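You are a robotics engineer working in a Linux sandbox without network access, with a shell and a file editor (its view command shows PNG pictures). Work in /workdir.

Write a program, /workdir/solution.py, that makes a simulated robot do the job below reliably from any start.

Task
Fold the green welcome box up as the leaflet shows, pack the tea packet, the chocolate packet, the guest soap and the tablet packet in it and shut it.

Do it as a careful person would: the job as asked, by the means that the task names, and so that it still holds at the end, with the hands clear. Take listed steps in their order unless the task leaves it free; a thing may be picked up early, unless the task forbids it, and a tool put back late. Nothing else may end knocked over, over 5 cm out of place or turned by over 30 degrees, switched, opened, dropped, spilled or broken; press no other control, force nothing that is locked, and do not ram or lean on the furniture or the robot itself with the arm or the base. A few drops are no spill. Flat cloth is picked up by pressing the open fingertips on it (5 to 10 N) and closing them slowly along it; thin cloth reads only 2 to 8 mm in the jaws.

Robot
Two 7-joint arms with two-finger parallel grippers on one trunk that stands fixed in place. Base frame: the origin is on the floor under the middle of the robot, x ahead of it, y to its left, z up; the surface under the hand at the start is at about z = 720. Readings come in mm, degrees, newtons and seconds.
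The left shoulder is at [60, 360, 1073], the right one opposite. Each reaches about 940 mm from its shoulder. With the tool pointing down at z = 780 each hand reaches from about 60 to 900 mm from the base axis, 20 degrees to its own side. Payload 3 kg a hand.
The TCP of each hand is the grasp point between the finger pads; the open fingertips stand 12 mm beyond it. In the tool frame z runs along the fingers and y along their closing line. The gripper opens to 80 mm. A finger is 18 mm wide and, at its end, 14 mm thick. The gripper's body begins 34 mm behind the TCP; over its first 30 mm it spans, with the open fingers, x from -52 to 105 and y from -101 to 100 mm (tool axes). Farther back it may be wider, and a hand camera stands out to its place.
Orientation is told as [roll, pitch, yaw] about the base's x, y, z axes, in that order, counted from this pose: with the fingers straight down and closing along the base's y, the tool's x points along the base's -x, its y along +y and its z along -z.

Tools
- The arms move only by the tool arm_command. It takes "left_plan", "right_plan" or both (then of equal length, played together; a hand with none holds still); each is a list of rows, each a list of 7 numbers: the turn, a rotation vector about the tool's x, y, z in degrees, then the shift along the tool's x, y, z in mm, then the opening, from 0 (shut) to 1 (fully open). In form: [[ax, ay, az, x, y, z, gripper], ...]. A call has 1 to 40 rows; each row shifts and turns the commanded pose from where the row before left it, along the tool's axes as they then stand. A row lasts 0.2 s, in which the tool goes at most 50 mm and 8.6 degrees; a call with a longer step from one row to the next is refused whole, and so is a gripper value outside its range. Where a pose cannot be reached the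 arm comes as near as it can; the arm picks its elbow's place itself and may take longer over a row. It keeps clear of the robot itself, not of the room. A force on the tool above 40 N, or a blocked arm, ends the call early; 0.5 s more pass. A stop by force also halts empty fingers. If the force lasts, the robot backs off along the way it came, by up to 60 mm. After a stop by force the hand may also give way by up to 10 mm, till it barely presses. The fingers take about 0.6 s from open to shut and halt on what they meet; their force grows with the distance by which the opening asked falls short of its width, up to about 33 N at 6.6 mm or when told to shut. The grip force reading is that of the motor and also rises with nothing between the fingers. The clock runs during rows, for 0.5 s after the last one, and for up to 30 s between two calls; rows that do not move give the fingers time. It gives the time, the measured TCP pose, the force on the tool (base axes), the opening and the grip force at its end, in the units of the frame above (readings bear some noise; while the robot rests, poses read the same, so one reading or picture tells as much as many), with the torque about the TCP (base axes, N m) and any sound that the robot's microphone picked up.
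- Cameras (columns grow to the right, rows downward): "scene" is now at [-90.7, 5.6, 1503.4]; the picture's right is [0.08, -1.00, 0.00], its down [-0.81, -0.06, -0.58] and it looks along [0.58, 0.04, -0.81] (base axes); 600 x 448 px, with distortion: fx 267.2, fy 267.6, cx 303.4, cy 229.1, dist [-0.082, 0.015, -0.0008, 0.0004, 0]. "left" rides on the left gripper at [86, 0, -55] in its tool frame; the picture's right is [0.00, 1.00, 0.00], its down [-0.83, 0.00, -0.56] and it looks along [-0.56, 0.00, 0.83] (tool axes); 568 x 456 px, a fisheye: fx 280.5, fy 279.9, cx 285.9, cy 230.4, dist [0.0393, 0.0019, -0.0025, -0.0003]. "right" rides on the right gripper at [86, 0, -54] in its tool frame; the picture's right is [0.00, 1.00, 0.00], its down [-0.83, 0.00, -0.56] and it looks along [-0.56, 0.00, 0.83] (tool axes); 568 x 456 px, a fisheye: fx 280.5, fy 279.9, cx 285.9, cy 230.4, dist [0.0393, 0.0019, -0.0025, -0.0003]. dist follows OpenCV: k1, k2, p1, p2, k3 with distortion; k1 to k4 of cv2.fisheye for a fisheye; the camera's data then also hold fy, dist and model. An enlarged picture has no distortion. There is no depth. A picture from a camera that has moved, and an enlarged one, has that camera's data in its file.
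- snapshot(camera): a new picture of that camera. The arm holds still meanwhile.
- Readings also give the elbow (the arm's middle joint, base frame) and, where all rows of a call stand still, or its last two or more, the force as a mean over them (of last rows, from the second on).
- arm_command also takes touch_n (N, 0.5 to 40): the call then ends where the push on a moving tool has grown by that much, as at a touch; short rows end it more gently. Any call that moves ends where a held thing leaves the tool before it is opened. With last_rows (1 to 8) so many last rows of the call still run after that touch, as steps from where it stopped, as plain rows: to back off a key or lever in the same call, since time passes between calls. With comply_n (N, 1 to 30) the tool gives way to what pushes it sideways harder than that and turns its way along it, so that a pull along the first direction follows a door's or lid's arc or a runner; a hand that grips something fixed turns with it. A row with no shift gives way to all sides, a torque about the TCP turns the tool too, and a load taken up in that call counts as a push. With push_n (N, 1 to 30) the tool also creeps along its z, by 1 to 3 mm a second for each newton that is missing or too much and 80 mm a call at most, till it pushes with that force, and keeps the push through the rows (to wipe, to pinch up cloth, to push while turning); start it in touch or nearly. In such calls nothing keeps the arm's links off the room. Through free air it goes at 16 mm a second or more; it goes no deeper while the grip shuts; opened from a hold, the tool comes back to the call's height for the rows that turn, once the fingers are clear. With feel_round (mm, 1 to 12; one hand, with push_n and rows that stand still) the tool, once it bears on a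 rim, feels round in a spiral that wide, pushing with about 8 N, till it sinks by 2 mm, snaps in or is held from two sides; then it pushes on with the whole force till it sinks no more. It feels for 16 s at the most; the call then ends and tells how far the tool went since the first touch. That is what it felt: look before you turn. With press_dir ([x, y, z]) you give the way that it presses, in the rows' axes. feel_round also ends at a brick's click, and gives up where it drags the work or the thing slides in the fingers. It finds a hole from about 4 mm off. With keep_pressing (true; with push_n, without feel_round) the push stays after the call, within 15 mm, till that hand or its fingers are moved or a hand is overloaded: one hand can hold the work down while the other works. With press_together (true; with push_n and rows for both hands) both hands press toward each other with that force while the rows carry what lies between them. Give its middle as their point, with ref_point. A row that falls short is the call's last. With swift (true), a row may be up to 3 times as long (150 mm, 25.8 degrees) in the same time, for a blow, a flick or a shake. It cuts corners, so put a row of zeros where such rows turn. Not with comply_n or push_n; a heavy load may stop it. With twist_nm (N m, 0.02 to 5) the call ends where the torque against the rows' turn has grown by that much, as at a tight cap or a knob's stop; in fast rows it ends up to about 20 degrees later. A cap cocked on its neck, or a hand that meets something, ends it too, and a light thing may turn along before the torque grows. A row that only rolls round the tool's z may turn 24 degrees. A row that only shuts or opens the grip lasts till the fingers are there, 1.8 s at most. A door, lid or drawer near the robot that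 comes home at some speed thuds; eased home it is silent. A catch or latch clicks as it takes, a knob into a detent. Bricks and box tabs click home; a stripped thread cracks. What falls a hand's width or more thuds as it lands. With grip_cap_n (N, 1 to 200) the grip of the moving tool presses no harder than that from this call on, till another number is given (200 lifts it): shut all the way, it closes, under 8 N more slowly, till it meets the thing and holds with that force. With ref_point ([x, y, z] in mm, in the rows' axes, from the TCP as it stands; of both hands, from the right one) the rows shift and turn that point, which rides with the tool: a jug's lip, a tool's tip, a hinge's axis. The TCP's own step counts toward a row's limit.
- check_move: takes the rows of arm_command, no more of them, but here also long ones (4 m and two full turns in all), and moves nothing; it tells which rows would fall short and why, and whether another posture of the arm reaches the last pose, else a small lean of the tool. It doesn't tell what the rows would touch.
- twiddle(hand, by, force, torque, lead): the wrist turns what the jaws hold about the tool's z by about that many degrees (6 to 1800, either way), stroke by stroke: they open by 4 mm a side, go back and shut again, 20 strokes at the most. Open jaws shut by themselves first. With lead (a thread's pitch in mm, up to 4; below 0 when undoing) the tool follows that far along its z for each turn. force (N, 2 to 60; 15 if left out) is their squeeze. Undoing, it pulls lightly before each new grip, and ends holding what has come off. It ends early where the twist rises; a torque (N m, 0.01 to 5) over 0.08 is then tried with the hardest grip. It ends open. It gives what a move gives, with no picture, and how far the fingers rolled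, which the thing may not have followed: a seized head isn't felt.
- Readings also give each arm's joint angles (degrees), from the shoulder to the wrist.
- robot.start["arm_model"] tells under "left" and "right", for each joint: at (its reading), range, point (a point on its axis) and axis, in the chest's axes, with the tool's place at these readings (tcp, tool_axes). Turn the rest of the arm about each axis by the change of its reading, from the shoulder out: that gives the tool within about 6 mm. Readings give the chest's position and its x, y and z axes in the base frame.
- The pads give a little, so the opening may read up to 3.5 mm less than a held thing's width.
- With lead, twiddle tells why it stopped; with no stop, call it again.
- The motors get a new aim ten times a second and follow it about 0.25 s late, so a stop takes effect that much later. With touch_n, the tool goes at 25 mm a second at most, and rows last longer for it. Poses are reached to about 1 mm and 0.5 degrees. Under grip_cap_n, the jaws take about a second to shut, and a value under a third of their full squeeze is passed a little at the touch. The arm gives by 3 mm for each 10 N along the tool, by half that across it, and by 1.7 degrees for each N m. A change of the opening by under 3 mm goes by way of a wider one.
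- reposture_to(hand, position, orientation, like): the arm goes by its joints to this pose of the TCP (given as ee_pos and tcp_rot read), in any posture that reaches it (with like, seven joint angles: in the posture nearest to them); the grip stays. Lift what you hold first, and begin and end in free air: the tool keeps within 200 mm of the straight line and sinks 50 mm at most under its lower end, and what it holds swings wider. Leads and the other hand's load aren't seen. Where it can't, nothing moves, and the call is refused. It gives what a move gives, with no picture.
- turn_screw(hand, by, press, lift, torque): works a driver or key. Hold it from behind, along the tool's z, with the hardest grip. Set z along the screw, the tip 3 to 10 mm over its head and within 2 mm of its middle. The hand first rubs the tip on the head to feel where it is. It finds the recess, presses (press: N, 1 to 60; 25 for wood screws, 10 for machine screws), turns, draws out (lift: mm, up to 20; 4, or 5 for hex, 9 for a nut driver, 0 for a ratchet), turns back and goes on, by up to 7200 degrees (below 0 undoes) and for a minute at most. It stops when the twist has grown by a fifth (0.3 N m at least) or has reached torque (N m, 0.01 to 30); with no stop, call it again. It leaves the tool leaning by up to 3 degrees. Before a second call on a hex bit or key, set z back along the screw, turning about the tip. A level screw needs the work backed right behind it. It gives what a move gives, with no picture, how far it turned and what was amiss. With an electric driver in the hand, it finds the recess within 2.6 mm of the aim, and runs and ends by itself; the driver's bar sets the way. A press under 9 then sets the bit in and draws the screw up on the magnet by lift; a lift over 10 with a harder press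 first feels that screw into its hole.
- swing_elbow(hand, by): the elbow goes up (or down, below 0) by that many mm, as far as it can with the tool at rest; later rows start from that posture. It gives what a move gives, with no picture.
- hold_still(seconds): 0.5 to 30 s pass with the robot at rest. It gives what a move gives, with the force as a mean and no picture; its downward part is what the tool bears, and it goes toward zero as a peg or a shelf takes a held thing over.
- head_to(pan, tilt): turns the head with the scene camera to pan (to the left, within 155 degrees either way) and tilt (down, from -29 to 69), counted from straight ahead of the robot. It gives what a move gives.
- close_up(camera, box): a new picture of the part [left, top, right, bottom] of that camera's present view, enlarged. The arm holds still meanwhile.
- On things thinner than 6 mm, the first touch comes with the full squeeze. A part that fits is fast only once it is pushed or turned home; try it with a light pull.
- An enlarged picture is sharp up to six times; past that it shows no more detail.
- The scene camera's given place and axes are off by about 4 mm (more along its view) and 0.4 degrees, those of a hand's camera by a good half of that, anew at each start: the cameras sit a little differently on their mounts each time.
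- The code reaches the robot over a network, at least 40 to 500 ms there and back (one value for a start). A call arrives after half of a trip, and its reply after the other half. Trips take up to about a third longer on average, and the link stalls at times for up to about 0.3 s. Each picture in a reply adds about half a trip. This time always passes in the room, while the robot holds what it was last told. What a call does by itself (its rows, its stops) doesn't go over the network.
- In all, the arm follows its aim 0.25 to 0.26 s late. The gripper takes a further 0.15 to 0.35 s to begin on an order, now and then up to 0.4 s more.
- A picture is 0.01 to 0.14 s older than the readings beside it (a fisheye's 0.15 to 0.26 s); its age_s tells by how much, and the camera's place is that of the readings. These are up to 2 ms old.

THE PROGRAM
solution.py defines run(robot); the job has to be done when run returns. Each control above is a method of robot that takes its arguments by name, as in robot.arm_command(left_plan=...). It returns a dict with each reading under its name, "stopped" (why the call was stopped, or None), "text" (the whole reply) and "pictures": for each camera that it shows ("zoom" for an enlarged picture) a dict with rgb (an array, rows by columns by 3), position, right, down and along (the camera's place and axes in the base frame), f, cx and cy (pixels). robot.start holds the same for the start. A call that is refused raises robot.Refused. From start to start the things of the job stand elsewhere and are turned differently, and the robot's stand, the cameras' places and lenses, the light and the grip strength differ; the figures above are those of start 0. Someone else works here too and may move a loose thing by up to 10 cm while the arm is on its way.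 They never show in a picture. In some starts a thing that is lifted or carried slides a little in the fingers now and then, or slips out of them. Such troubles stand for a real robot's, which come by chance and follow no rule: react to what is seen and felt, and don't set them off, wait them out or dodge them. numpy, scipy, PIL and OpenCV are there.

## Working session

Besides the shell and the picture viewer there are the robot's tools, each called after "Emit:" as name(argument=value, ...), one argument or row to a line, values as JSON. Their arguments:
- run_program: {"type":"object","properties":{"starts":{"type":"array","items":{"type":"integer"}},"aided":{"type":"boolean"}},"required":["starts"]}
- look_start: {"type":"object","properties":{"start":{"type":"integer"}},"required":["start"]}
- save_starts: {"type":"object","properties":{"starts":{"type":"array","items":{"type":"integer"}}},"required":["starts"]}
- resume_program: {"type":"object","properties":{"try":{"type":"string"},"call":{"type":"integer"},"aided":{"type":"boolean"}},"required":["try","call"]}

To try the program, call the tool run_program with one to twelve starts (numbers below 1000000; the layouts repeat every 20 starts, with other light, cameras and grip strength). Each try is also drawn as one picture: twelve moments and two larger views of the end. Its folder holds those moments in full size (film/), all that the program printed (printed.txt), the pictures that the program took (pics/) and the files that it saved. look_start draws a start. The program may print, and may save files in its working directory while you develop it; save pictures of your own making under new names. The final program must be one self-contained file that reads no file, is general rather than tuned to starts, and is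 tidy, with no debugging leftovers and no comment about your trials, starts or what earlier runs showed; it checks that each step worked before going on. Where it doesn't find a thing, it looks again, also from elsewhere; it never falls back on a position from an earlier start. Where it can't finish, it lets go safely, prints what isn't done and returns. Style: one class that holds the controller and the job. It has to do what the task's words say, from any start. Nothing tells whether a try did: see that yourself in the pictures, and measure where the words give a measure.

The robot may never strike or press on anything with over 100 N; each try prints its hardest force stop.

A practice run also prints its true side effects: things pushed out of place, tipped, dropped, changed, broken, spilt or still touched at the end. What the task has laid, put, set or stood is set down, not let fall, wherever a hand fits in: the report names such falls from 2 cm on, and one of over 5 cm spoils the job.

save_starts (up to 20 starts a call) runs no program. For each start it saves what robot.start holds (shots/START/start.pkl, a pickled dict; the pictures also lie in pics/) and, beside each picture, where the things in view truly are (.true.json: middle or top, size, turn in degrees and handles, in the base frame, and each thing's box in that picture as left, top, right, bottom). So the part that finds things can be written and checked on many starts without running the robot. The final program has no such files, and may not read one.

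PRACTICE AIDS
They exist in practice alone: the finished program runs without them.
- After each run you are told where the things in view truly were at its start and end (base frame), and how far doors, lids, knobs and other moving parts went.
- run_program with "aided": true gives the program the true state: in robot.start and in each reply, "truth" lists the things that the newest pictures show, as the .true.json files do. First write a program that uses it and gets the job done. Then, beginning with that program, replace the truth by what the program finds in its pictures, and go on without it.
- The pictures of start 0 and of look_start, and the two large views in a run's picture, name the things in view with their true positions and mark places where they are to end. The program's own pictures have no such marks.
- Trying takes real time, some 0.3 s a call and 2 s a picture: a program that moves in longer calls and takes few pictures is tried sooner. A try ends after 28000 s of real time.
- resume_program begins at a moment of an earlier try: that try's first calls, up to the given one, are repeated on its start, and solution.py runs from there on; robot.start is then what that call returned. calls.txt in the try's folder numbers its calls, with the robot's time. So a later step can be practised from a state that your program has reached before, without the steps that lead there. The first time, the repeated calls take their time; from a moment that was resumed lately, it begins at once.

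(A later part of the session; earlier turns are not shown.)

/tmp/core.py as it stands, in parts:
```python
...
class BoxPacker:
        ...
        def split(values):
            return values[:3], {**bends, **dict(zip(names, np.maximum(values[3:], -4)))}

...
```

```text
truly, at the end (base frame, mm): green welcome box middle [512.0, -1.0, 721.0], turned -90.0 degrees; tea packet middle [512.0, 34.0, 734.0], turned -179.0 degrees; green welcome box inside top [516.0, -1.0, 723.0], turned -90.0 degrees; chocolate packet middle [508.0, 37.0, 753.0], turned 180.0 degrees; guest soap middle [508.0, -38.0, 732.0], turned -179.0 degrees; tablet packet middle [512.0, -41.0, 751.0], turned -180.0 degrees; green welcome box right wall top middle [512.0, -96.0, 781.0], turned to 87.7 degrees (shut 90.0, open 0.0); green welcome box left wall top middle [512.0, 94.0, 781.0], turned to 90.1 degrees (shut 90.0, open 0.0); green welcome box right outer wall middle [512.0, -100.0, 751.0], turned to 89.5 degrees (shut 90.0, open 0.0); green welcome box right front ear middle [481.0, -96.0, 750.0], turned to 89.5 degrees (shut 90.0, open 0.0); green welcome box right lid wing middle [513.0, -89.0, 758.0], turned to 88.9 degrees (shut 90.0, open 0.0); green welcome box left outer wall middle [512.0, 97.0, 751.0], turned to 89.5 degrees (shut 90.0, open 0.0); green welcome box left front ear middle [480.0, 94.0, 750.0], turned to 89.5 degrees (shut 90.0, open 0.0); green welcome box left lid wing middle [512.0, 86.0, 758.0], turned to 88.9 degrees (shut 90.0, open 0.0); green welcome box right inner wall middle [512.0, -93.0, 752.0], turned to 91.6 degrees (shut 90.0, open 0.0); green welcome box left inner wall middle [512.0, 90.0, 751.0], turned to 89.2 degrees (shut 90.0, open 0.0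)
truly, parts that move: green welcome box left lid wing turns from 90 (shut) to 0 (open) degrees: 0 at the start, -1.5 to 130 on the way, 88.9 at the end; green welcome box left back ear turns from 90 (shut) to 0 (open) degrees: 0 at the start, -1.1 to 134.2 on the way, 89.5 at the end; green welcome box left inner wall turns from 90 (shut) to 0 (open) degrees: -0 at the start, -0 to 105.1 on the way, 89.2 at the end; green welcome box left wall top turns from 90 (shut) to 0 (open) degrees: -0 at the start, -0.5 to 99.3 on the way, 90.1 at the end; green welcome box left outer wall turns from 90 (shut) to 0 (open) degrees: -0 at the start, -0 to 99.9 on the way, 89.5 at the end; green welcome box lid turns from 90 (shut) to 0 (open) degrees: -0 at the start, -0 to 90.1 on the way, 90.1 at the end; green welcome box tuck flap turns from 90 (shut) to 0 (open) degrees: -0 at the start, -0.1 to 105.2 on the way, 89.5 at the end; green welcome box right back ear turns from 90 (shut) to 0 (open) degrees: 0 at the start, -4 to 136.7 on the way, 89.5 at the end
Trouble while trying to roll in the left wall: stopped in row 4 (right hand): the force on the tool passed its limit at 40 N (the readings are from after the stop); the commanded pose is now the measured one
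The box is folded, packed and shut.

start 127: the program ran to its end; ended at 70 s after 42 calls; force stops 0; side effects: none; picture: runs/102_start127/film.png
truly, at the start (base frame, mm): green welcome box middle [641.0, 92.0, 721.0], turned 92.0 degrees; tea packet middle [539.0, 380.0, 731.0], turned 142.0 degrees; green welcome box inside top [637.0, 92.0, 723.0], turned 92.0 degrees; chocolate packet middle [645.0, 400.0, 728.0], turned -111.0 degrees; guest soap middle [527.0, -193.0, 729.0], turned -166.0 degrees; tablet packet middle [615.0, -268.0, 729.0], turned -122.0 degrees; green welcome box right lid wing middle [466.0, 195.0, 721.0], turned to 0.0 degrees (shut 90.0, open 0.0); green welcome box right back ear middle [552.0, 209.0, 721.0], turned to 0.0 degrees (shut 90.0, open 0.0); green welcome box right inner wall middle [634.0, 285.0, 721.0], turned to 0.0 degrees (shut 90.0, open 0.0); green welcome box right wall top middle [635.0, 253.0, 721.0], turned to 0.0 degrees (shut 90.0, open 0.0); green welcome box right outer wall middle [637.0, 220.0, 721.0], turned to -0.0 degrees (shut 90.0, open 0.0); green welcome box left back ear middle [560.0, -30.0, 721.0], turned to 0.0 degrees (shut 90.0, open 0.0); green welcome box left inner wall middle [647.0, -101.0, 721.0], turned to 0.0 degrees (shut 90.0, open 0.0); green welcome box left lid wing middle [473.0, -22.0, 721.0], turned to 0.0 degrees (shut 90.0, open 0.0); green welcome box left wall top middle [646.0, -68.0, 721.0], turned to 0.0 degrees (shut 90.0, open 0.0); green welcome box lid middle [470.0, 87.0, 721.0], turned to -0.0 degrees (shut 90.0, open 0.0)
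truly, at the end (base frame, mm): green welcome box middle [641.0, 92.0, 721.0], turned 92.0 degrees; tea packet middle [539.0, 380.0, 731.0], turned 142.0 degrees; green welcome box inside top [637.0, 92.0, 723.0], turned 92.0 degrees; chocolate packet middle [645.0, 400.0, 728.0], turned -111.0 degrees; guest soap middle [527.0, -193.0, 729.0], turned -166.0 degrees; tablet packet middle [615.0, -268.0, 729.0], turned -122.0 degrees; green welcome box right lid wing middle [466.0, 195.0, 721.0], turned to 0.0 degrees (shut 90.0, open 0.0); green welcome box right back ear middle [552.0, 209.0, 721.0], turned to 0.0 degrees (shut 90.0, open 0.0); green welcome box right inner wall middle [634.0, 285.0, 721.0], turned to 0.0 degrees (shut 90.0, open 0.0); green welcome box right wall top middle [635.0, 253.0, 721.0], turned to 0.0 degrees (shut 90.0, open 0.0); green welcome box right outer wall middle [637.0, 220.0, 721.0], turned to -0.0 degrees (shut 90.0, open 0.0); green welcome box lid middle [470.0, 87.0, 721.0], turned to -0.0 degrees (shut 90.0, open 0.0); green welcome box back wall middle [555.0, 90.0, 721.0], turned to -0.0 degrees (shut 90.0, open 0.0); green welcome box tuck flap middle [390.0, 84.0, 721.0], turned to -0.0 degrees (shut 90.0, open 0.0); green welcome box left inner wall middle [647.0, -101.0, 721.0], turned to 0.0 degrees (shut 90.0, open 0.0); green welcome box right front ear middle [721.0, 215.0, 721.0], turned to -0.0 degrees (shut 90.0, open 0.0)
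truly, parts that move: green welcome box right lid wing turns from 90 (shut) to 0 (open) degrees: 0 at the start, 0 to 0 on the way, 0 at the end; green welcome box right back ear turns from 90 (shut) to 0 (open) degrees: 0 at the start, 0 to 0 on the way, 0 at the end; green welcome box right inner wall turns from 90 (shut) to 0 (open) degrees: 0 at the start, 0 to 0 on the way, 0 at the end; green welcome box right wall top turns from 90 (shut) to 0 (open) degrees: 0 at the start, 0 to 0 on the way, 0 at the end; green welcome box right outer wall turns from 90 (shut) to 0 (open) degrees: -0 at the start, -0 to -0 on the way, -0 at the end; green welcome box left back ear turns from 90 (shut) to 0 (open) degrees: 0 at the start, 0 to 0 on the way, 0 at the end; green welcome box left inner wall turns from 90 (shut) to 0 (open) degrees: 0 at the start, 0 to 0 on the way, 0 at the end; green welcome box left lid wing turns from 90 (shut) to 0 (open) degrees: 0 at the start, 0 to 0 on the way, 0 at the end
Trouble while trying to find the blank: the leaflet is not in view
Trouble while trying to find the blank: the leaflet is not in view
Trouble while trying to find the blank: the leaflet is not in view
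Nothing is done: the blank and the leaflet were not found.

start 128: the program ran to its end; ended at 1224 s after 525 calls; force stops 1, the hardest at 40 N; side effects: none; picture: runs/102_start128/film.png
truly, at the start (base frame, mm): green welcome box middle [393.0, -62.0, 721.0], turned -67.0 degrees; tea packet middle [508.0, 260.0, 731.0], turned 89.0 degrees; green welcome box inside top [396.0, -60.0, 723.0], turned -67.0 degrees; chocolate packet middle [724.0, 283.0, 728.0], turned -67.0 degrees; guest soap middle [560.0, -304.0, 729.0], turned 106.0 degrees; tablet packet middle [702.0, -163.0, 729.0], turned -157.0 degrees; green welcome box right wall top middle [457.0, -209.0, 721.0], turned to 0.0 degrees (shut 90.0, open 0.0); green welcome box right inner wall middle [469.0, -239.0, 721.0], turned to 0.0 degrees (shut 90.0, open 0.0); green welcome box right outer wall middle [444.0, -179.0, 721.0], turned to -0.0 degrees (shut 90.0, open 0.0); green welcome box right back ear middle [518.0, -138.0, 721.0], turned to 0.0 degrees (shut 90.0, open 0.0); green welcome box right front ear middle [363.0, -205.0, 721.0], turned to -0.0 degrees (shut 90.0, open 0.0); green welcome box right lid wing middle [593.0, -94.0, 721.0], turned to 0.0 degrees (shut 90.0, open 0.0); green welcome box back wall middle [472.0, -28.0, 721.0], turned to -0.0 degrees (shut 90.0, open 0.0); green welcome box front wall middle [314.0, -96.0, 721.0], turned to 0.0 degrees (shut 90.0, open 0.0); green welcome box left lid wing middle [507.0, 106.0, 721.0], turned to 0.0 degrees (shut 90.0, open 0.0); green welcome box lid middle [549.0, 6.0, 721.0], turned to -0.0 degrees (shut 90.0, open 0.0)
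truly, at the end (base frame, mm): green welcome box middle [507.0, 1.0, 721.0], turned -91.0 degrees; tea packet middle [507.0, 35.0, 734.0], turned 180.0 degrees; green welcome box inside top [511.0, 1.0, 723.0], turned -91.0 degrees; chocolate packet middle [507.0, 39.0, 753.0], turned -3.0 degrees; guest soap middle [502.0, -36.0, 732.0], turned -1.0 degrees; tablet packet middle [502.0, -40.0, 751.0], turned 179.0 degrees; green welcome box left wall top middle [509.0, 96.0, 781.0], turned to 87.2 degrees (shut 90.0, open 0.0); green welcome box right wall top middle [506.0, -94.0, 781.0], turned to 87.4 degrees (shut 90.0, open 0.0); green welcome box left outer wall middle [509.0, 100.0, 751.0], turned to 89.5 degrees (shut 90.0, open 0.0); green welcome box left front ear middle [477.0, 97.0, 750.0], turned to 89.5 degrees (shut 90.0, open 0.0); green welcome box right outer wall middle [506.0, -97.0, 751.0], turned to 89.5 degrees (shut 90.0, open 0.0); green welcome box left lid wing middle [509.0, 88.0, 758.0], turned to 88.9 degrees (shut 90.0, open 0.0); green welcome box right front ear middle [475.0, -94.0, 750.0], turned to 89.5 degrees (shut 90.0, open 0.0); green welcome box right lid wing middle [507.0, -86.0, 758.0], turned to 88.9 degrees (shut 90.0, open 0.0); green welcome box left inner wall middle [509.0, 92.0, 752.0], turned to 92.1 degrees (shut 90.0, open 0.0); green welcome box right inner wall middle [506.0, -90.0, 752.0], turned to 91.9 degrees (shut 90.0, open 0.0)
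truly, parts that move: green welcome box right wall top turns from 90 (shut) to 0 (open) degrees: 0 at the start, -0.6 to 98.1 on the way, 87.4 at the end; green welcome box right inner wall turns from 90 (shut) to 0 (open) degrees: 0 at the start, 0 to 111.3 on the way, 91.9 at the end; green welcome box right outer wall turns from 90 (shut) to 0 (open) degrees: -0 at the start, -0.1 to 99.2 on the way, 89.5 at the end; green welcome box right back ear turns from 90 (shut) to 0 (open) degrees: 0 at the start, -4.2 to 136.1 on the way, 89.5 at the end; green welcome box right front ear turns from 90 (shut) to 0 (open) degrees: -0 at the start, -0 to 130.4 on the way, 89.5 at the end; green welcome box right lid wing turns from 90 (shut) to 0 (open) degrees: 0 at the start, 0 to 131.1 on the way, 88.9 at the end; green welcome box back wall turns from 90 (shut) to 0 (open) degrees: -0 at the start, -0 to 90.6 on the way, 90.5 at the end; green welcome box front wall turns from 90 (shut) to 0 (open) degrees: 0 at the start, 0 to 131.9 on the way, 89.8 at the end
The box is folded, packed and shut.

start 130: the program ran to its end; ended at 1391 s after 575 calls; force stops 2, the hardest at 43 N; side effects: none; picture: runs/102_start130/film.png
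truly, at the start (base frame, mm): green welcome box middle [415.0, 107.0, 721.0], turned -75.0 degrees; tea packet middle [518.0, 490.0, 731.0], turned 60.0 degrees; green welcome box inside top [419.0, 108.0, 723.0], turned -75.0 degrees; chocolate packet middle [635.0, 355.0, 728.0], turned -44.0 degrees; guest soap middle [547.0, -264.0, 729.0], turned 20.0 degrees; tablet packet middle [651.0, -121.0, 729.0], turned -61.0 degrees; green welcome box left lid wing middle [553.0, 256.0, 721.0], turned to 0.0 degrees (shut 90.0, open 0.0); green welcome box left back ear middle [467.0, 245.0, 721.0], turned to 0.0 degrees (shut 90.0, open 0.0); green welcome box left inner wall middle [366.0, 294.0, 721.0], turned to 0.0 degrees (shut 90.0, open 0.0); green welcome box left wall top middle [374.0, 263.0, 721.0], turned to 0.0 degrees (shut 90.0, open 0.0); green welcome box left outer wall middle [383.0, 231.0, 721.0], turned to -0.0 degrees (shut 90.0, open 0.0); green welcome box lid middle [580.0, 151.0, 721.0], turned to -0.0 degrees (shut 90.0, open 0.0); green welcome box back wall middle [499.0, 129.0, 721.0], turned to -0.0 degrees (shut 90.0, open 0.0); green welcome box tuck flap middle [658.0, 171.0, 721.0], turned to -0.0 degrees (shut 90.0, open 0.0); welcome box leaflet middle [837.0, -15.0, 853.0], turned -99.0 degrees; green welcome box left front ear middle [303.0, 201.0, 721.0], turned to -0.0 degrees (shut 90.0, open 0.0)
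truly, at the end (base frame, mm): green welcome box middle [510.0, 2.0, 721.0], turned -90.0 degrees; tea packet middle [507.0, 36.0, 734.0], turned 3.0 degrees; green welcome box inside top [514.0, 2.0, 723.0], turned -90.0 degrees; chocolate packet middle [503.0, 39.0, 753.0], turned -1.0 degrees; guest soap middle [511.0, -34.0, 732.0], turned -1.0 degrees; tablet packet middle [509.0, -37.0, 751.0], turned -179.0 degrees; green welcome box left wall top middle [511.0, 97.0, 781.0], turned to 87.7 degrees (shut 90.0, open 0.0); green welcome box right wall top middle [510.0, -93.0, 781.0], turned to 89.0 degrees (shut 90.0, open 0.0); green welcome box left outer wall middle [511.0, 100.0, 751.0], turned to 89.5 degrees (shut 90.0, open 0.0); green welcome box left front ear middle [479.0, 97.0, 750.0], turned to 89.5 degrees (shut 90.0, open 0.0); green welcome box left lid wing middle [511.0, 89.0, 758.0], turned to 88.9 degrees (shut 90.0, open 0.0); green welcome box right outer wall middle [510.0, -97.0, 751.0], turned to 89.5 degrees (shut 90.0, open 0.0); green welcome box right front ear middle [478.0, -93.0, 750.0], turned to 89.5 degrees (shut 90.0, open 0.0); green welcome box right lid wing middle [510.0, -86.0, 758.0], turned to 88.9 degrees (shut 90.0, open 0.0); green welcome box left inner wall middle [511.0, 93.0, 752.0], turned to 91.6 degrees (shut 90.0, open 0.0); green welcome box right inner wall middle [510.0, -90.0, 752.0], turned to 90.4 degrees (shut 90.0, open 0.0)
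truly, parts that move: green welcome box left lid wing turns from 90 (shut) to 0 (open) degrees: 0 at the start, -2 to 133 on the way, 88.9 at the end; green welcome box left back ear turns from 90 (shut) to 0 (open) degrees: 0 at the start, -1.1 to 133.5 on the way, 89.5 at the end; green welcome box left inner wall turns from 90 (shut) to 0 (open) degrees: 0 at the start, 0 to 107.7 on the way, 91.6 at the end; green welcome box left wall top turns from 90 (shut) to 0 (open) degrees: 0 at the start, -0.5 to 89.3 on the way, 87.7 at the end; green welcome box left outer wall turns from 90 (shut) to 0 (open) degrees: -0 at the start, -0 to 100 on the way, 89.5 at the end; green welcome box lid turns from 90 (shut) to 0 (open) degrees: -0 at the start, -0 to 90.2 on the way, 90.2 at the end; green welcome box back wall turns from 90 (shut) to 0 (open) degrees: -0 at the start, -0 to 90.8 on the way, 90.7 at the end; green welcome box tuck flap turns from 90 (shut) to 0 (open) degrees: -0 at the start, -0.9 to 106.1 on the way, 89.4 at the end
Trouble while trying to roll in the right wall: stopped in row 5 (right hand): the force on the tool passed its limit at 43 N (the readings are from after the stop); the commanded pose is now the measured one
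Trouble while trying to roll in the right wall: stopped in row 8 (right hand): the force on the tool passed its limit at 42 N (the readings are from after the stop); the commanded pose is now the measured one
The box is folded, packed and shut.

start 132: the program ran to its end; ended at 1154 s after 497 calls; force stops 0; side effects: none; picture: runs/102_start132/film.png
truly, at the start (base frame, mm): green welcome box middle [517.0, 94.0, 721.0], turned -179.0 degrees; tea packet middle [739.0, 242.0, 731.0], turned 36.0 degrees; green welcome box inside top [517.0, 90.0, 723.0], turned -179.0 degrees; chocolate packet middle [695.0, 355.0, 728.0], turned 87.0 degrees; guest soap middle [454.0, -287.0, 729.0], turned 80.0 degrees; tablet packet middle [648.0, -322.0, 729.0], turned -163.0 degrees; green welcome box tuck flap middle [522.0, -157.0, 721.0], turned to -0.0 degrees (shut 90.0, open 0.0); green welcome box lid middle [520.0, -76.0, 721.0], turned to -0.0 degrees (shut 90.0, open 0.0); green welcome box right lid wing middle [412.0, -79.0, 721.0], turned to 0.0 degrees (shut 90.0, open 0.0); green welcome box front wall middle [515.0, 180.0, 721.0], turned to 0.0 degrees (shut 90.0, open 0.0); green welcome box right front ear middle [396.0, 176.0, 721.0], turned to -0.0 degrees (shut 90.0, open 0.0); green welcome box left lid wing middle [629.0, -75.0, 721.0], turned to 0.0 degrees (shut 90.0, open 0.0); green welcome box left front ear middle [635.0, 181.0, 721.0], turned to -0.0 degrees (shut 90.0, open 0.0); green welcome box back wall middle [519.0, 8.0, 721.0], turned to -0.0 degrees (shut 90.0, open 0.0); green welcome box right outer wall middle [389.0, 92.0, 721.0], turned to -0.0 degrees (shut 90.0, open 0.0); green welcome box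 right back ear middle [399.0, 7.0, 721.0], turned to 0.0 degrees (shut 90.0, open 0.0)
truly, at the end (base frame, mm): green welcome box middle [514.0, 1.0, 721.0], turned -90.0 degrees; tea packet middle [516.0, 35.0, 734.0], turned 1.0 degrees; green welcome box inside top [518.0, 1.0, 723.0], turned -90.0 degrees; chocolate packet middle [514.0, 39.0, 753.0], turned 180.0 degrees; guest soap middle [518.0, -37.0, 732.0], turned 1.0 degrees; tablet packet middle [516.0, -41.0, 751.0], turned -178.0 degrees; green welcome box left wall top middle [514.0, 96.0, 781.0], turned to 89.2 degrees (shut 90.0, open 0.0); green welcome box right wall top middle [514.0, -94.0, 781.0], turned to 88.0 degrees (shut 90.0, open 0.0); green welcome box left outer wall middle [514.0, 100.0, 751.0], turned to 89.5 degrees (shut 90.0, open 0.0); green welcome box left front ear middle [482.0, 96.0, 750.0], turned to 89.5 degrees (shut 90.0, open 0.0); green welcome box right outer wall middle [514.0, -98.0, 751.0], turned to 89.5 degrees (shut 90.0, open 0.0); green welcome box right front ear middle [482.0, -94.0, 750.0], turned to 89.5 degrees (shut 90.0, open 0.0); green welcome box left lid wing middle [514.0, 88.0, 758.0], turned to 88.9 degrees (shut 90.0, open 0.0); green welcome box right lid wing middle [514.0, -86.0, 758.0], turned to 88.9 degrees (shut 90.0, open 0.0); green welcome box left inner wall middle [514.0, 92.0, 752.0], turned to 90.1 degrees (shut 90.0, open 0.0); green welcome box right inner wall middle [514.0, -90.0, 752.0], turned to 91.3 degrees (shut 90.0, open 0.0)
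truly, parts that move: green welcome box tuck flap turns from 90 (shut) to 0 (open) degrees: -0 at the start, -0 to 105.2 on the way, 89.9 at the end; green welcome box lid turns from 90 (shut) to 0 (open) degrees: -0 at the start, -0 to 89.7 on the way, 89.7 at the end; green welcome box right lid wing turns from 90 (shut) to 0 (open) degrees: 0 at the start, 0 to 128.7 on the way, 88.9 at the end; green welcome box front wall turns from 90 (shut) to 0 (open) degrees: 0 at the start, 0 to 129.7 on the way, 89.1 at the end; green welcome box right front ear turns from 90 (shut) to 0 (open) degrees: -0 at the start, -0 to 133.3 on the way, 89.5 at the end; green welcome box left lid wing turns from 90 (shut) to 0 (open) degrees: 0 at the start, -1.5 to 133.5 on the way, 88.9 at the end; green welcome box left front ear turns from 90 (shut) to 0 (open) degrees: -0 at the start, -0 to 133.4 on the way, 89.5 at the end; green welcome box back wall turns from 90 (shut) to 0 (open) degrees: -0 at the start, -0 to 91.3 on the way, 91.3 at the end
The box is folded, packed and shut.

start 134: the program ran to its end; ended at 1292 s after 525 calls; force stops 0; side effects: none; picture: runs/102_start134/film.png
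truly, at the start (base frame, mm): green welcome box middle [552.0, 17.0, 721.0], turned 144.0 degrees; tea packet middle [598.0, 397.0, 731.0], turned 12.0 degrees; green welcome box inside top [549.0, 14.0, 723.0], turned 144.0 degrees; chocolate packet middle [641.0, 223.0, 728.0], turned -158.0 degrees; guest soap middle [625.0, -278.0, 729.0], turned 164.0 degrees; tablet packet middle [633.0, -381.0, 729.0], turned 102.0 degrees; green welcome box left lid wing middle [538.0, -185.0, 721.0], turned to 0.0 degrees (shut 90.0, open 0.0); green welcome box left back ear middle [599.0, -122.0, 721.0], turned to 0.0 degrees (shut 90.0, open 0.0); green welcome box lid middle [451.0, -120.0, 721.0], turned to -0.0 degrees (shut 90.0, open 0.0); green welcome box right front ear middle [505.0, 157.0, 721.0], turned to -0.0 degrees (shut 90.0, open 0.0); green welcome box tuck flap middle [404.0, -185.0, 721.0], turned to -0.0 degrees (shut 90.0, open 0.0); green welcome box back wall middle [501.0, -52.0, 721.0], turned to -0.0 degrees (shut 90.0, open 0.0); green welcome box left outer wall middle [655.0, -58.0, 721.0], turned to -0.0 degrees (shut 90.0, open 0.0); green welcome box right wall top middle [422.0, 112.0, 721.0], turned to 0.0 degrees (shut 90.0, open 0.0); green welcome box left wall top middle [682.0, -77.0, 721.0], turned to 0.0 degrees (shut 90.0, open 0.0); green welcome box right outer wall middle [448.0, 93.0, 721.0], turned to -0.0 degrees (shut 90.0, open 0.0)
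truly, at the end (base frame, mm): green welcome box middle [512.0, 1.0, 721.0], turned -92.0 degrees; tea packet middle [514.0, 32.0, 734.0], turned -2.0 degrees; green welcome box inside top [516.0, 1.0, 723.0], turned -92.0 degrees; chocolate packet middle [513.0, 36.0, 753.0], turned 178.0 degrees; guest soap middle [510.0, -37.0, 732.0], turned 177.0 degrees; tablet packet middle [509.0, -40.0, 751.0], turned -2.0 degrees; green welcome box right wall top middle [509.0, -94.0, 781.0], turned to 88.1 degrees (shut 90.0, open 0.0); green welcome box left wall top middle [515.0, 96.0, 781.0], turned to 88.3 degrees (shut 90.0, open 0.0); green welcome box right outer wall middle [509.0, -97.0, 751.0], turned to 89.5 degrees (shut 90.0, open 0.0); green welcome box left front ear middle [483.0, 97.0, 750.0], turned to 89.5 degrees (shut 90.0, open 0.0); green welcome box left outer wall middle [515.0, 100.0, 751.0], turned to 89.5 degrees (shut 90.0, open 0.0); green welcome box right front ear middle [478.0, -93.0, 750.0], turned to 89.5 degrees (shut 90.0, open 0.0); green welcome box right lid wing middle [511.0, -86.0, 758.0], turned to 88.9 degrees (shut 90.0, open 0.0); green welcome box left lid wing middle [516.0, 88.0, 758.0], turned to 88.9 degrees (shut 90.0, open 0.0); green welcome box right inner wall middle [509.0, -90.0, 752.0], turned to 91.2 degrees (shut 90.0, open 0.0); green welcome box left inner wall middle [515.0, 92.0, 752.0], turned to 91.0 degrees (shut 90.0, open 0.0)
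truly, parts that move: green welcome box left lid wing turns from 90 (shut) to 0 (open) degrees: 0 at the start, -1.4 to 133 on the way, 88.9 at the end; green welcome box left back ear turns from 90 (shut) to 0 (open) degrees: 0 at the start, -0.4 to 136.5 on the way, 89.5 at the end; green welcome box lid turns from 90 (shut) to 0 (open) degrees: -0 at the start, -0 to 91.6 on the way, 91.6 at the end; green welcome box right front ear turns from 90 (shut) to 0 (open) degrees: -0 at the start, -0 to 133.2 on the way, 89.5 at the end; green welcome box tuck flap turns from 90 (shut) to 0 (open) degrees: -0 at the start, -1.8 to 106.5 on the way, 87.9 at the end; green welcome box back wall turns from 90 (shut) to 0 (open) degrees: -0 at the start, -0 to 89.4 on the way, 89.4 at the end; green welcome box left outer wall turns from 90 (shut) to 0 (open) degrees: -0 at the start, -0 to 99.6 on the way, 89.5 at the end; green welcome box right wall top turns from 90 (shut) to 0 (open) degrees: 0 at the start, -0.7 to 96.2 on the way, 88.1 at the end
The box is folded, packed and shut.

start 136: the program ran to its end; ended at 1042 s after 467 calls; force stops 2, the hardest at 40 N; side effects: none; picture: runs/102_start136/film.png
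truly, at the start (base frame, mm): green welcome box middle [407.0, 154.0, 721.0], turned -118.0 degrees; tea packet middle [747.0, 225.0, 731.0], turned -20.0 degrees; green welcome box inside top [411.0, 152.0, 723.0], turned -118.0 degrees; chocolate packet middle [734.0, 387.0, 728.0], turned 163.0 degrees; guest soap middle [510.0, -237.0, 729.0], turned 168.0 degrees; tablet packet middle [639.0, -219.0, 729.0], turned -38.0 degrees; welcome box leaflet middle [859.0, -94.0, 853.0], turned -91.0 degrees; green welcome box tuck flap middle [628.0, 35.0, 721.0], turned to -0.0 degrees (shut 90.0, open 0.0); green welcome box right lid wing middle [506.0, -23.0, 721.0], turned to 0.0 degrees (shut 90.0, open 0.0); green welcome box lid middle [557.0, 73.0, 721.0], turned to -0.0 degrees (shut 90.0, open 0.0); green welcome box right back ear middle [425.0, 8.0, 721.0], turned to 0.0 degrees (shut 90.0, open 0.0); green welcome box left lid wing middle [609.0, 169.0, 721.0], turned to 0.0 degrees (shut 90.0, open 0.0); green welcome box back wall middle [483.0, 113.0, 721.0], turned to -0.0 degrees (shut 90.0, open 0.0)
truly, at the end (base frame, mm): green welcome box middle [505.0, -2.0, 721.0], turned -90.0 degrees; tea packet middle [631.0, 406.0, 731.0], turned 0.0 degrees; green welcome box inside top [509.0, -2.0, 723.0], turned -90.0 degrees; chocolate packet middle [734.0, 387.0, 728.0], turned 163.0 degrees; guest soap middle [511.0, -335.0, 729.0], turned 180.0 degrees; tablet packet middle [633.0, -334.0, 729.0], turned -2.0 degrees; green welcome box right lid wing middle [560.0, -111.0, 836.0], turned to 0.4 degrees (shut 90.0, open 0.0); green welcome box left lid wing middle [562.0, 107.0, 836.0], turned to -1.1 degrees (shut 90.0, open 0.0); green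 welcome box right wall top middle [504.0, -97.0, 781.0], turned to 88.6 degrees (shut 90.0, open 0.0); green welcome box left wall top middle [505.0, 93.0, 780.0], turned to 92.7 degrees (shut 90.0, open 0.0); green welcome box tuck flap middle [555.0, -2.0, 916.0], turned to 0.8 degrees (shut 90.0, open 0.0); green welcome box right outer wall middle [504.0, -100.0, 751.0], turned to 89.5 degrees (shut 90.0, open 0.0); green welcome box right front ear middle [472.0, -97.0, 750.0], turned to 89.5 degrees (shut 90.0, open 0.0); green welcome box left outer wall middle [505.0, 97.0, 751.0], turned to 89.5 degrees (shut 90.0, open 0.0); green welcome box left front ear middle [474.0, 94.0, 750.0], turned to 89.5 degrees (shut 90.0, open 0.0); green welcome box right inner wall middle [504.0, -93.0, 752.0], turned to 90.7 degrees (shut 90.0, open 0.0)
truly, parts that move: green welcome box tuck flap turns from 90 (shut) to 0 (open) degrees: -0 at the start, -0 to 5.2 on the way, 0.8 at the end; green welcome box right lid wing turns from 90 (shut) to 0 (open) degrees: 0 at the start, 0 to 0.6 on the way, 0.4 at the end; green welcome box lid turns from 90 (shut) to 0 (open) degrees: -0 at the start, -0 to 22.9 on the way, 8 at the end; green welcome box right back ear turns from 90 (shut) to 0 (open) degrees: 0 at the start, -0.7 to 134.4 on the way, 89.5 at the end; green welcome box left lid wing turns from 90 (shut) to 0 (open) degrees: 0 at the start, -1.4 to 0.1 on the way, -1.1 at the end; green welcome box back wall turns from 90 (shut) to 0 (open) degrees: -0 at the start, -0 to 86.7 on the way, 86.2 at the end; green welcome box left wall top turns from 90 (shut) to 0 (open) degrees: 0 at the start, -0.6 to 98.8 on the way, 92.7 at the end; green welcome box left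 outer wall turns from 90 (shut) to 0 (open) degrees: -0 at the start, -0 to 99.4 on the way, 89.5 at the end
Trouble while trying to lift the front edge: stopped in row 2 (right hand): the force on the tool passed its limit at 40 N (the readings are from after the stop); the commanded pose is now the measured one
Trouble while trying to roll in the left wall: stopped in row 5 (right hand): the force on the tool passed its limit at 40 N (the readings are from after the stop); the commanded pose is now the measured one
Not done: roll in the left wall, pack the tea packet, pack the chocolate packet, pack the guest soap, pack the tablet packet, fold the flap, fold the left wing, fold the right wing, lower the lid, shut the lid

start 139: the program ran to its end; ended at 1188 s after 507 calls; force stops 1, the hardest at 40 N; side effects: none; picture: runs/102_start139/film.png
truly, at the start (base frame, mm): green welcome box middle [388.0, -46.0, 721.0], turned -114.0 degrees; tea packet middle [751.0, 8.0, 731.0], turned 37.0 degrees; green welcome box inside top [392.0, -48.0, 723.0], turned -114.0 degrees; chocolate packet middle [566.0, 208.0, 728.0], turned 19.0 degrees; guest soap middle [463.0, -316.0, 729.0], turned 26.0 degrees; tablet packet middle [560.0, -308.0, 729.0], turned 61.0 degrees; green welcome box right lid wing middle [500.0, -215.0, 721.0], turned to 0.0 degrees (shut 90.0, open 0.0); green welcome box tuck flap middle [617.0, -149.0, 721.0], turned to -0.0 degrees (shut 90.0, open 0.0); green welcome box right back ear middle [416.0, -190.0, 721.0], turned to 0.0 degrees (shut 90.0, open 0.0); green welcome box lid middle [543.0, -116.0, 721.0], turned to -0.0 degrees (shut 90.0, open 0.0); welcome box leaflet middle [813.0, -283.0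, 853.0], turned -93.0 degrees; green welcome box back wall middle [466.0, -81.0, 721.0], turned to -0.0 degrees (shut 90.0, open 0.0); green welcome box right wall top middle [322.0, -193.0, 721.0], turned to 0.0 degrees (shut 90.0, open 0.0); green welcome box right outer wall middle [336.0, -163.0, 721.0], turned to -0.0 degrees (shut 90.0, open 0.0); green welcome box right inner wall middle [309.0, -222.0, 721.0], turned to 0.0 degrees (shut 90.0, open 0.0); green welcome box left lid wing middle [589.0, -17.0, 721.0], turned to 0.0 degrees (shut 90.0, open 0.0)
truly, at the end (base frame, mm): green welcome box middle [512.0, 0.0, 721.0], turned -90.0 degrees; tea packet middle [511.0, 32.0, 734.0], turned 0.0 degrees; green welcome box inside top [516.0, 0.0, 723.0], turned -90.0 degrees; chocolate packet middle [510.0, 37.0, 753.0], turned -1.0 degrees; guest soap middle [510.0, -36.0, 732.0], turned 2.0 degrees; tablet packet middle [511.0, -41.0, 751.0], turned 0.0 degrees; green welcome box right wall top middle [511.0, -95.0, 781.0], turned to 88.0 degrees (shut 90.0, open 0.0); green welcome box left wall top middle [512.0, 95.0, 781.0], turned to 88.1 degrees (shut 90.0, open 0.0); green welcome box right outer wall middle [511.0, -98.0, 751.0], turned to 89.5 degrees (shut 90.0, open 0.0); green welcome box left outer wall middle [512.0, 99.0, 751.0], turned to 89.5 degrees (shut 90.0, open 0.0); green welcome box left front ear middle [480.0, 95.0, 750.0], turned to 89.5 degrees (shut 90.0, open 0.0); green welcome box right lid wing middle [511.0, -87.0, 758.0], turned to 88.9 degrees (shut 90.0, open 0.0); green welcome box left lid wing middle [512.0, 88.0, 758.0], turned to 88.9 degrees (shut 90.0, open 0.0); green welcome box right inner wall middle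 [511.0, -91.0, 752.0], turned to 91.3 degrees (shut 90.0, open 0.0); green welcome box left inner wall middle [512.0, 91.0, 752.0], turned to 91.2 degrees (shut 90.0, open 0.0); green welcome box right back ear middle [542.0, -95.0, 749.0], turned to 89.5 degrees (shut 90.0, open 0.0)
truly, parts that move: green welcome box right lid wing turns from 90 (shut) to 0 (open) degrees: 0 at the start, 0 to 130.9 on the way, 88.9 at the end; green welcome box tuck flap turns from 90 (shut) to 0 (open) degrees: -0 at the start, -2.7 to 108 on the way, 90 at the end; green welcome box right back ear turns from 90 (shut) to 0 (open) degrees: 0 at the start, -4.6 to 135.6 on the way, 89.5 at the end; green welcome box lid turns from 90 (shut) to 0 (open) degrees: -0 at the start, -0 to 89.6 on the way, 89.6 at the end; green welcome box back wall turns from 90 (shut) to 0 (open) degrees: -0 at the start, -0 to 91.3 on the way, 91.3 at the end; green welcome box right wall top turns from 90 (shut) to 0 (open) degrees: 0 at the start, -0.6 to 92.2 on the way, 88 at the end; green welcome box right outer wall turns from 90 (shut) to 0 (open) degrees: -0 at the start, -0 to 100.6 on the way, 89.5 at the end; green welcome box right inner wall turns from 90 (shut) to 0 (open) degrees: 0 at the start, 0 to 107.8 on the way, 91.3 at the end
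The box is folded, packed and shut.
```

```bash
cd /workdir; for d in runs/102_start*; do echo "$d: $(cut -c1-150 $d/printed.txt)"; done; python3 - <<'EOF'
from PIL import Image
import glob
ds=sorted(glob.glob('runs/102_start*')); o=Image.new('RGB',(1600,900))
for i,d in enumerate(ds):
    f=sorted(glob.glob(d+'/pics/*_zoom.png'),key=lambda f:int(f.split('/')[-1].split('_')[0]))[-1]
    o.paste(Image.open(f).convert('RGB').resize((400,300)),((i%4)*400,(i//4)*300))
o.save('/tmp/ends.png')
EOF
```

```text
runs/102_start120: Trouble while trying to roll in the left wall: stopped in row 5 (right hand): the force on the tool passed its limit at 40 N (the readings are from af
The box is folded, packed and shut.
runs/102_start123: Trouble while trying to lift the front edge: stopped in row 3 (right hand): the force on the tool passed its limit at 40 N (the readings are from afte
The box is folded, packed and shut.
runs/102_start124: Trouble while trying to roll in the left wall: stopped in row 4 (right hand): the force on the tool passed its limit at 40 N (the readings are from af
The box is folded, packed and shut.
runs/102_start127: Trouble while trying to find the blank: the leaflet is not in view
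Trouble while trying to find the blank: the leaflet is not in view
Trouble while trying to find the blank: the leaflet is not in view
Nothing is done: the blank and the leaflet were not found.
runs/102_start128: The box is folded, packed and shut.
runs/102_start130: Trouble while trying to roll in the right wall: stopped in row 5 (right hand): the force on the tool passed its limit at 43 N (the readings are from a
Trouble while trying to roll in the right wall: stopped in row 8 (right hand): the force on the tool passed its limit at 42 N (the readings are from a
The box is folded, packed and shut.
runs/102_start132: The box is folded, packed and shut.
runs/102_start134: The box is folded, packed and shut.
runs/102_start136: Trouble while trying to lift the front edge: stopped in row 2 (right hand): the force on the tool passed its limit at 40 N (the readings are from afte
Trouble while trying to roll in the left wall: stopped in row 5 (right hand): the force on the tool passed its limit at 40 N (the readings are from af
Not done: roll in the left wall, pack the tea packet, pack the chocolate packet, pack the guest soap, pack the tablet packet, fold the flap, fold the 
runs/102_start139: The box is folded, packed and shut.
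```

View /tmp/ends.png

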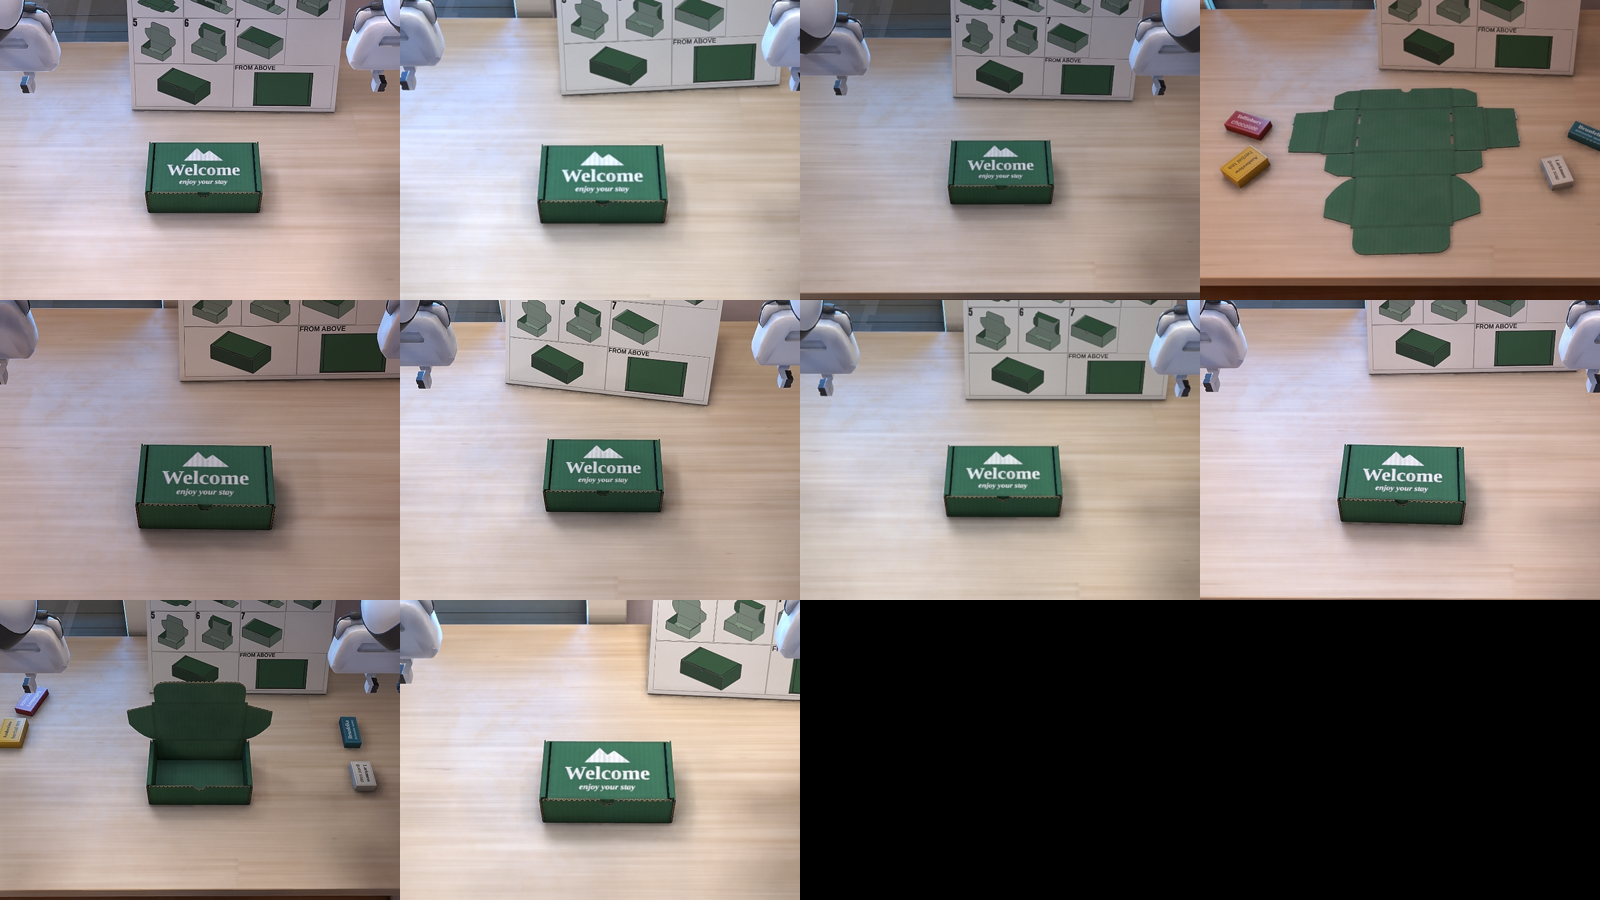

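```bash
cd /workdir/dev; sed -n '/def find_table_edge/,/def open_table/p' src/d_sight.py; sed -n '/def fixed/,/def calibrate/p' src/d_sight.py; grep -n "self.reading = " src/*.py; awk '{printf "%s:%s:%s ", $1,$2,substr($4,1,4)}' ../runs/102_start136/calls.txt | cut -d' ' -f300-400; ls ../runs/102_start127/pics | grep png | tr '\n' ' '; ls ../runs/102_start136/pics | grep png | tail -9 | tr '\n' ' '; cp $(ls ../runs/102_start127/pics/*_zoom.png | head -1) /tmp/w.png
```

```text
    def find_table_edge(self, picture):
        """Finds where the bright table top ends toward the robot."""
        view, spots = overhead(picture, vec(260, 0, 0), 260)
        brightness = np.nanpercentile(np.where(greenness(view) < 0.3, view[..., 1], np.nan)[60:200], 75, axis=1)
        dark = np.flatnonzero(brightness[:-10] < 0.7 * brightness[10:])
        if not len(dark):
            raise RuntimeError("the table's edge is not in view")
        self.table_edge = spots[60 + dark[-1], 0, 0] + 3

    def find_leaflet(self, picture):
        """Finds the leaflet's foot, which runs just below its drawing of the box from above."""
        view, spots = overhead(picture, vec(700, -50, 0), 450, cell=3)
        _, labels, stats, _ = cv2.connectedComponentsWithStats(np.uint8(cv2.blur(greenness(view), (3, 3)) > 0.5))
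        patches = [spots[labels == label] for label, area in enumerate(stats[:, cv2.CC_STAT_AREA]) if 500 < area < 4000]
        lowest = sorted(patches, key=lambda patch: patch[:, 0].min())[:2]
        if len(lowest) < 2:
            raise RuntimeError("the leaflet is not in view")
        edges = []
        for yaw in range(-30, 31):
            view, spots = overhead(picture, vec(*max(lowest, key=len).mean(0), yaw), 100, cell=1)
            rise = np.diff(greenness(view[:100, 50:150]).mean(1))
            edges.append((np.sum(rise ** 2), yaw, spots[rise.argmax(), 100]))
        _, yaw, edge = max(edges, key=lambda edge: edge[0])
        self.leaflet = placed((-19, 103), vec(*edge, yaw)), vec(cos(yaw), sin(yaw))

    def open_table(self, spots):
    def fixed(self, crease):
        """Whether a locked side wall holds this crease square."""
        if crease in ("front", "back"):
            return len(self.locked) == 2
        return isinstance(crease, tuple) and crease[0] != "wing" and crease[1] in self.locked

    def calibrate(self):
src/c_motion.py:8:        self.reading = robot.start
src/c_motion.py:73:            self.reading = self.robot.arm_command(**plans, **options)
src/c_motion.py:105:        self.reading = self.robot.hold_still(seconds=seconds)
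src/c_motion.py:156:        self.reading = self.robot.reposture_to(hand=HAND[side], position=position.tolist(),
src/d_sight.py:175:        self.reading = self.robot.head_to(pan=0, tilt=52)
300:698.4:arm_ 301:701.1:repo 302:703.1:arm_ 303:704.3:repo 304:704.4:clos 305:711.7:repo 306:713.8:arm_ 307:715.4:arm_ 308:716.5:arm_ 309:717.7:arm_ 310:718.8:arm_ 311:719.8:arm_ 312:721.0:arm_ 313:723.5:repo 314:725.2:arm_ 315:726.5:arm_ 316:732.1:arm_ 317:734.3:arm_ 318:738.1:arm_ 319:741.2:arm_ 320:744.0:arm_ 321:745.5:arm_ 322:747.2:arm_ 323:748.9:arm_ 324:750.9:arm_ 325:752.0:repo 326:753.2:arm_ 327:754.9:arm_ 328:756.5:arm_ 329:758.4:arm_ 330:761.7:repo 331:761.8:clos 332:770.2:repo 333:771.9:arm_ 334:773.5:arm_ 335:774.5:arm_ 336:775.8:arm_ 337:776.8:arm_ 338:777.9:arm_ 339:779.1:arm_ 340:781.6:repo 341:783.5:arm_ 342:784.7:arm_ 343:788.8:arm_ 344:790.6:arm_ 345:794.4:arm_ 346:797.5:arm_ 347:799.5:arm_ 348:801.6:arm_ 349:802.8:arm_ 350:805.4:arm_ 351:806.6:arm_ 352:809.5:arm_ 353:810.7:arm_ 354:814.4:arm_ 355:815.6:arm_ 356:816.9:arm_ 357:818.5:arm_ 358:819.7:arm_ 359:821.0:arm_ 360:822.8:arm_ 361:824.6:arm_ 362:826.1:repo 363:828.5:arm_ 364:832.5:repo 365:832.7:clos 366:840.6:repo 367:842.8:arm_ 368:844.4:arm_ 369:845.5:arm_ 370:846.9:arm_ 371:847.9:arm_ 372:848.9:arm_ 373:850.2:arm_ 374:852.7:repo 375:854.5:arm_ 376:855.8:arm_ 377:860.0:arm_ 378:861.8:arm_ 379:865.1:arm_ 380:868.2:arm_ 381:870.2:arm_ 382:872.3:arm_ 383:873.5:arm_ 384:876.1:arm_ 385:877.4:arm_ 386:880.2:arm_ 387:881.4:arm_ 388:885.1:arm_ 389:886.3:arm_ 390:888.1:arm_ 391:889.8:arm_ 392:891.0:arm_ 393:892.4:arm_ 394:894.3:arm_ 395:896.1:arm_ 396:897.5:repo 397:899.1:arm_ 398:902.5:repo 399:902.6:clos 400:910.4:repo
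000_left.png 000_right.png 000_scene.png 004_scene.png 005_zoom.png 006_zoom.png 008_zoom.png 011_zoom.png 013_zoom.png 021_scene.png 022_zoom.png 023_zoom.png 025_zoom.png 028_zoom.png 030_zoom.png 038_scene.png 039_zoom.png 040_zoom.png 042_zoom.png 045_zoom.png 047_zoom.png 233_zoom.png 266_zoom.png 299_zoom.png 345_zoom.png 373_zoom.png 409_zoom.png 444_zoom.png 480_zoom.png 515_zoom.png 
```

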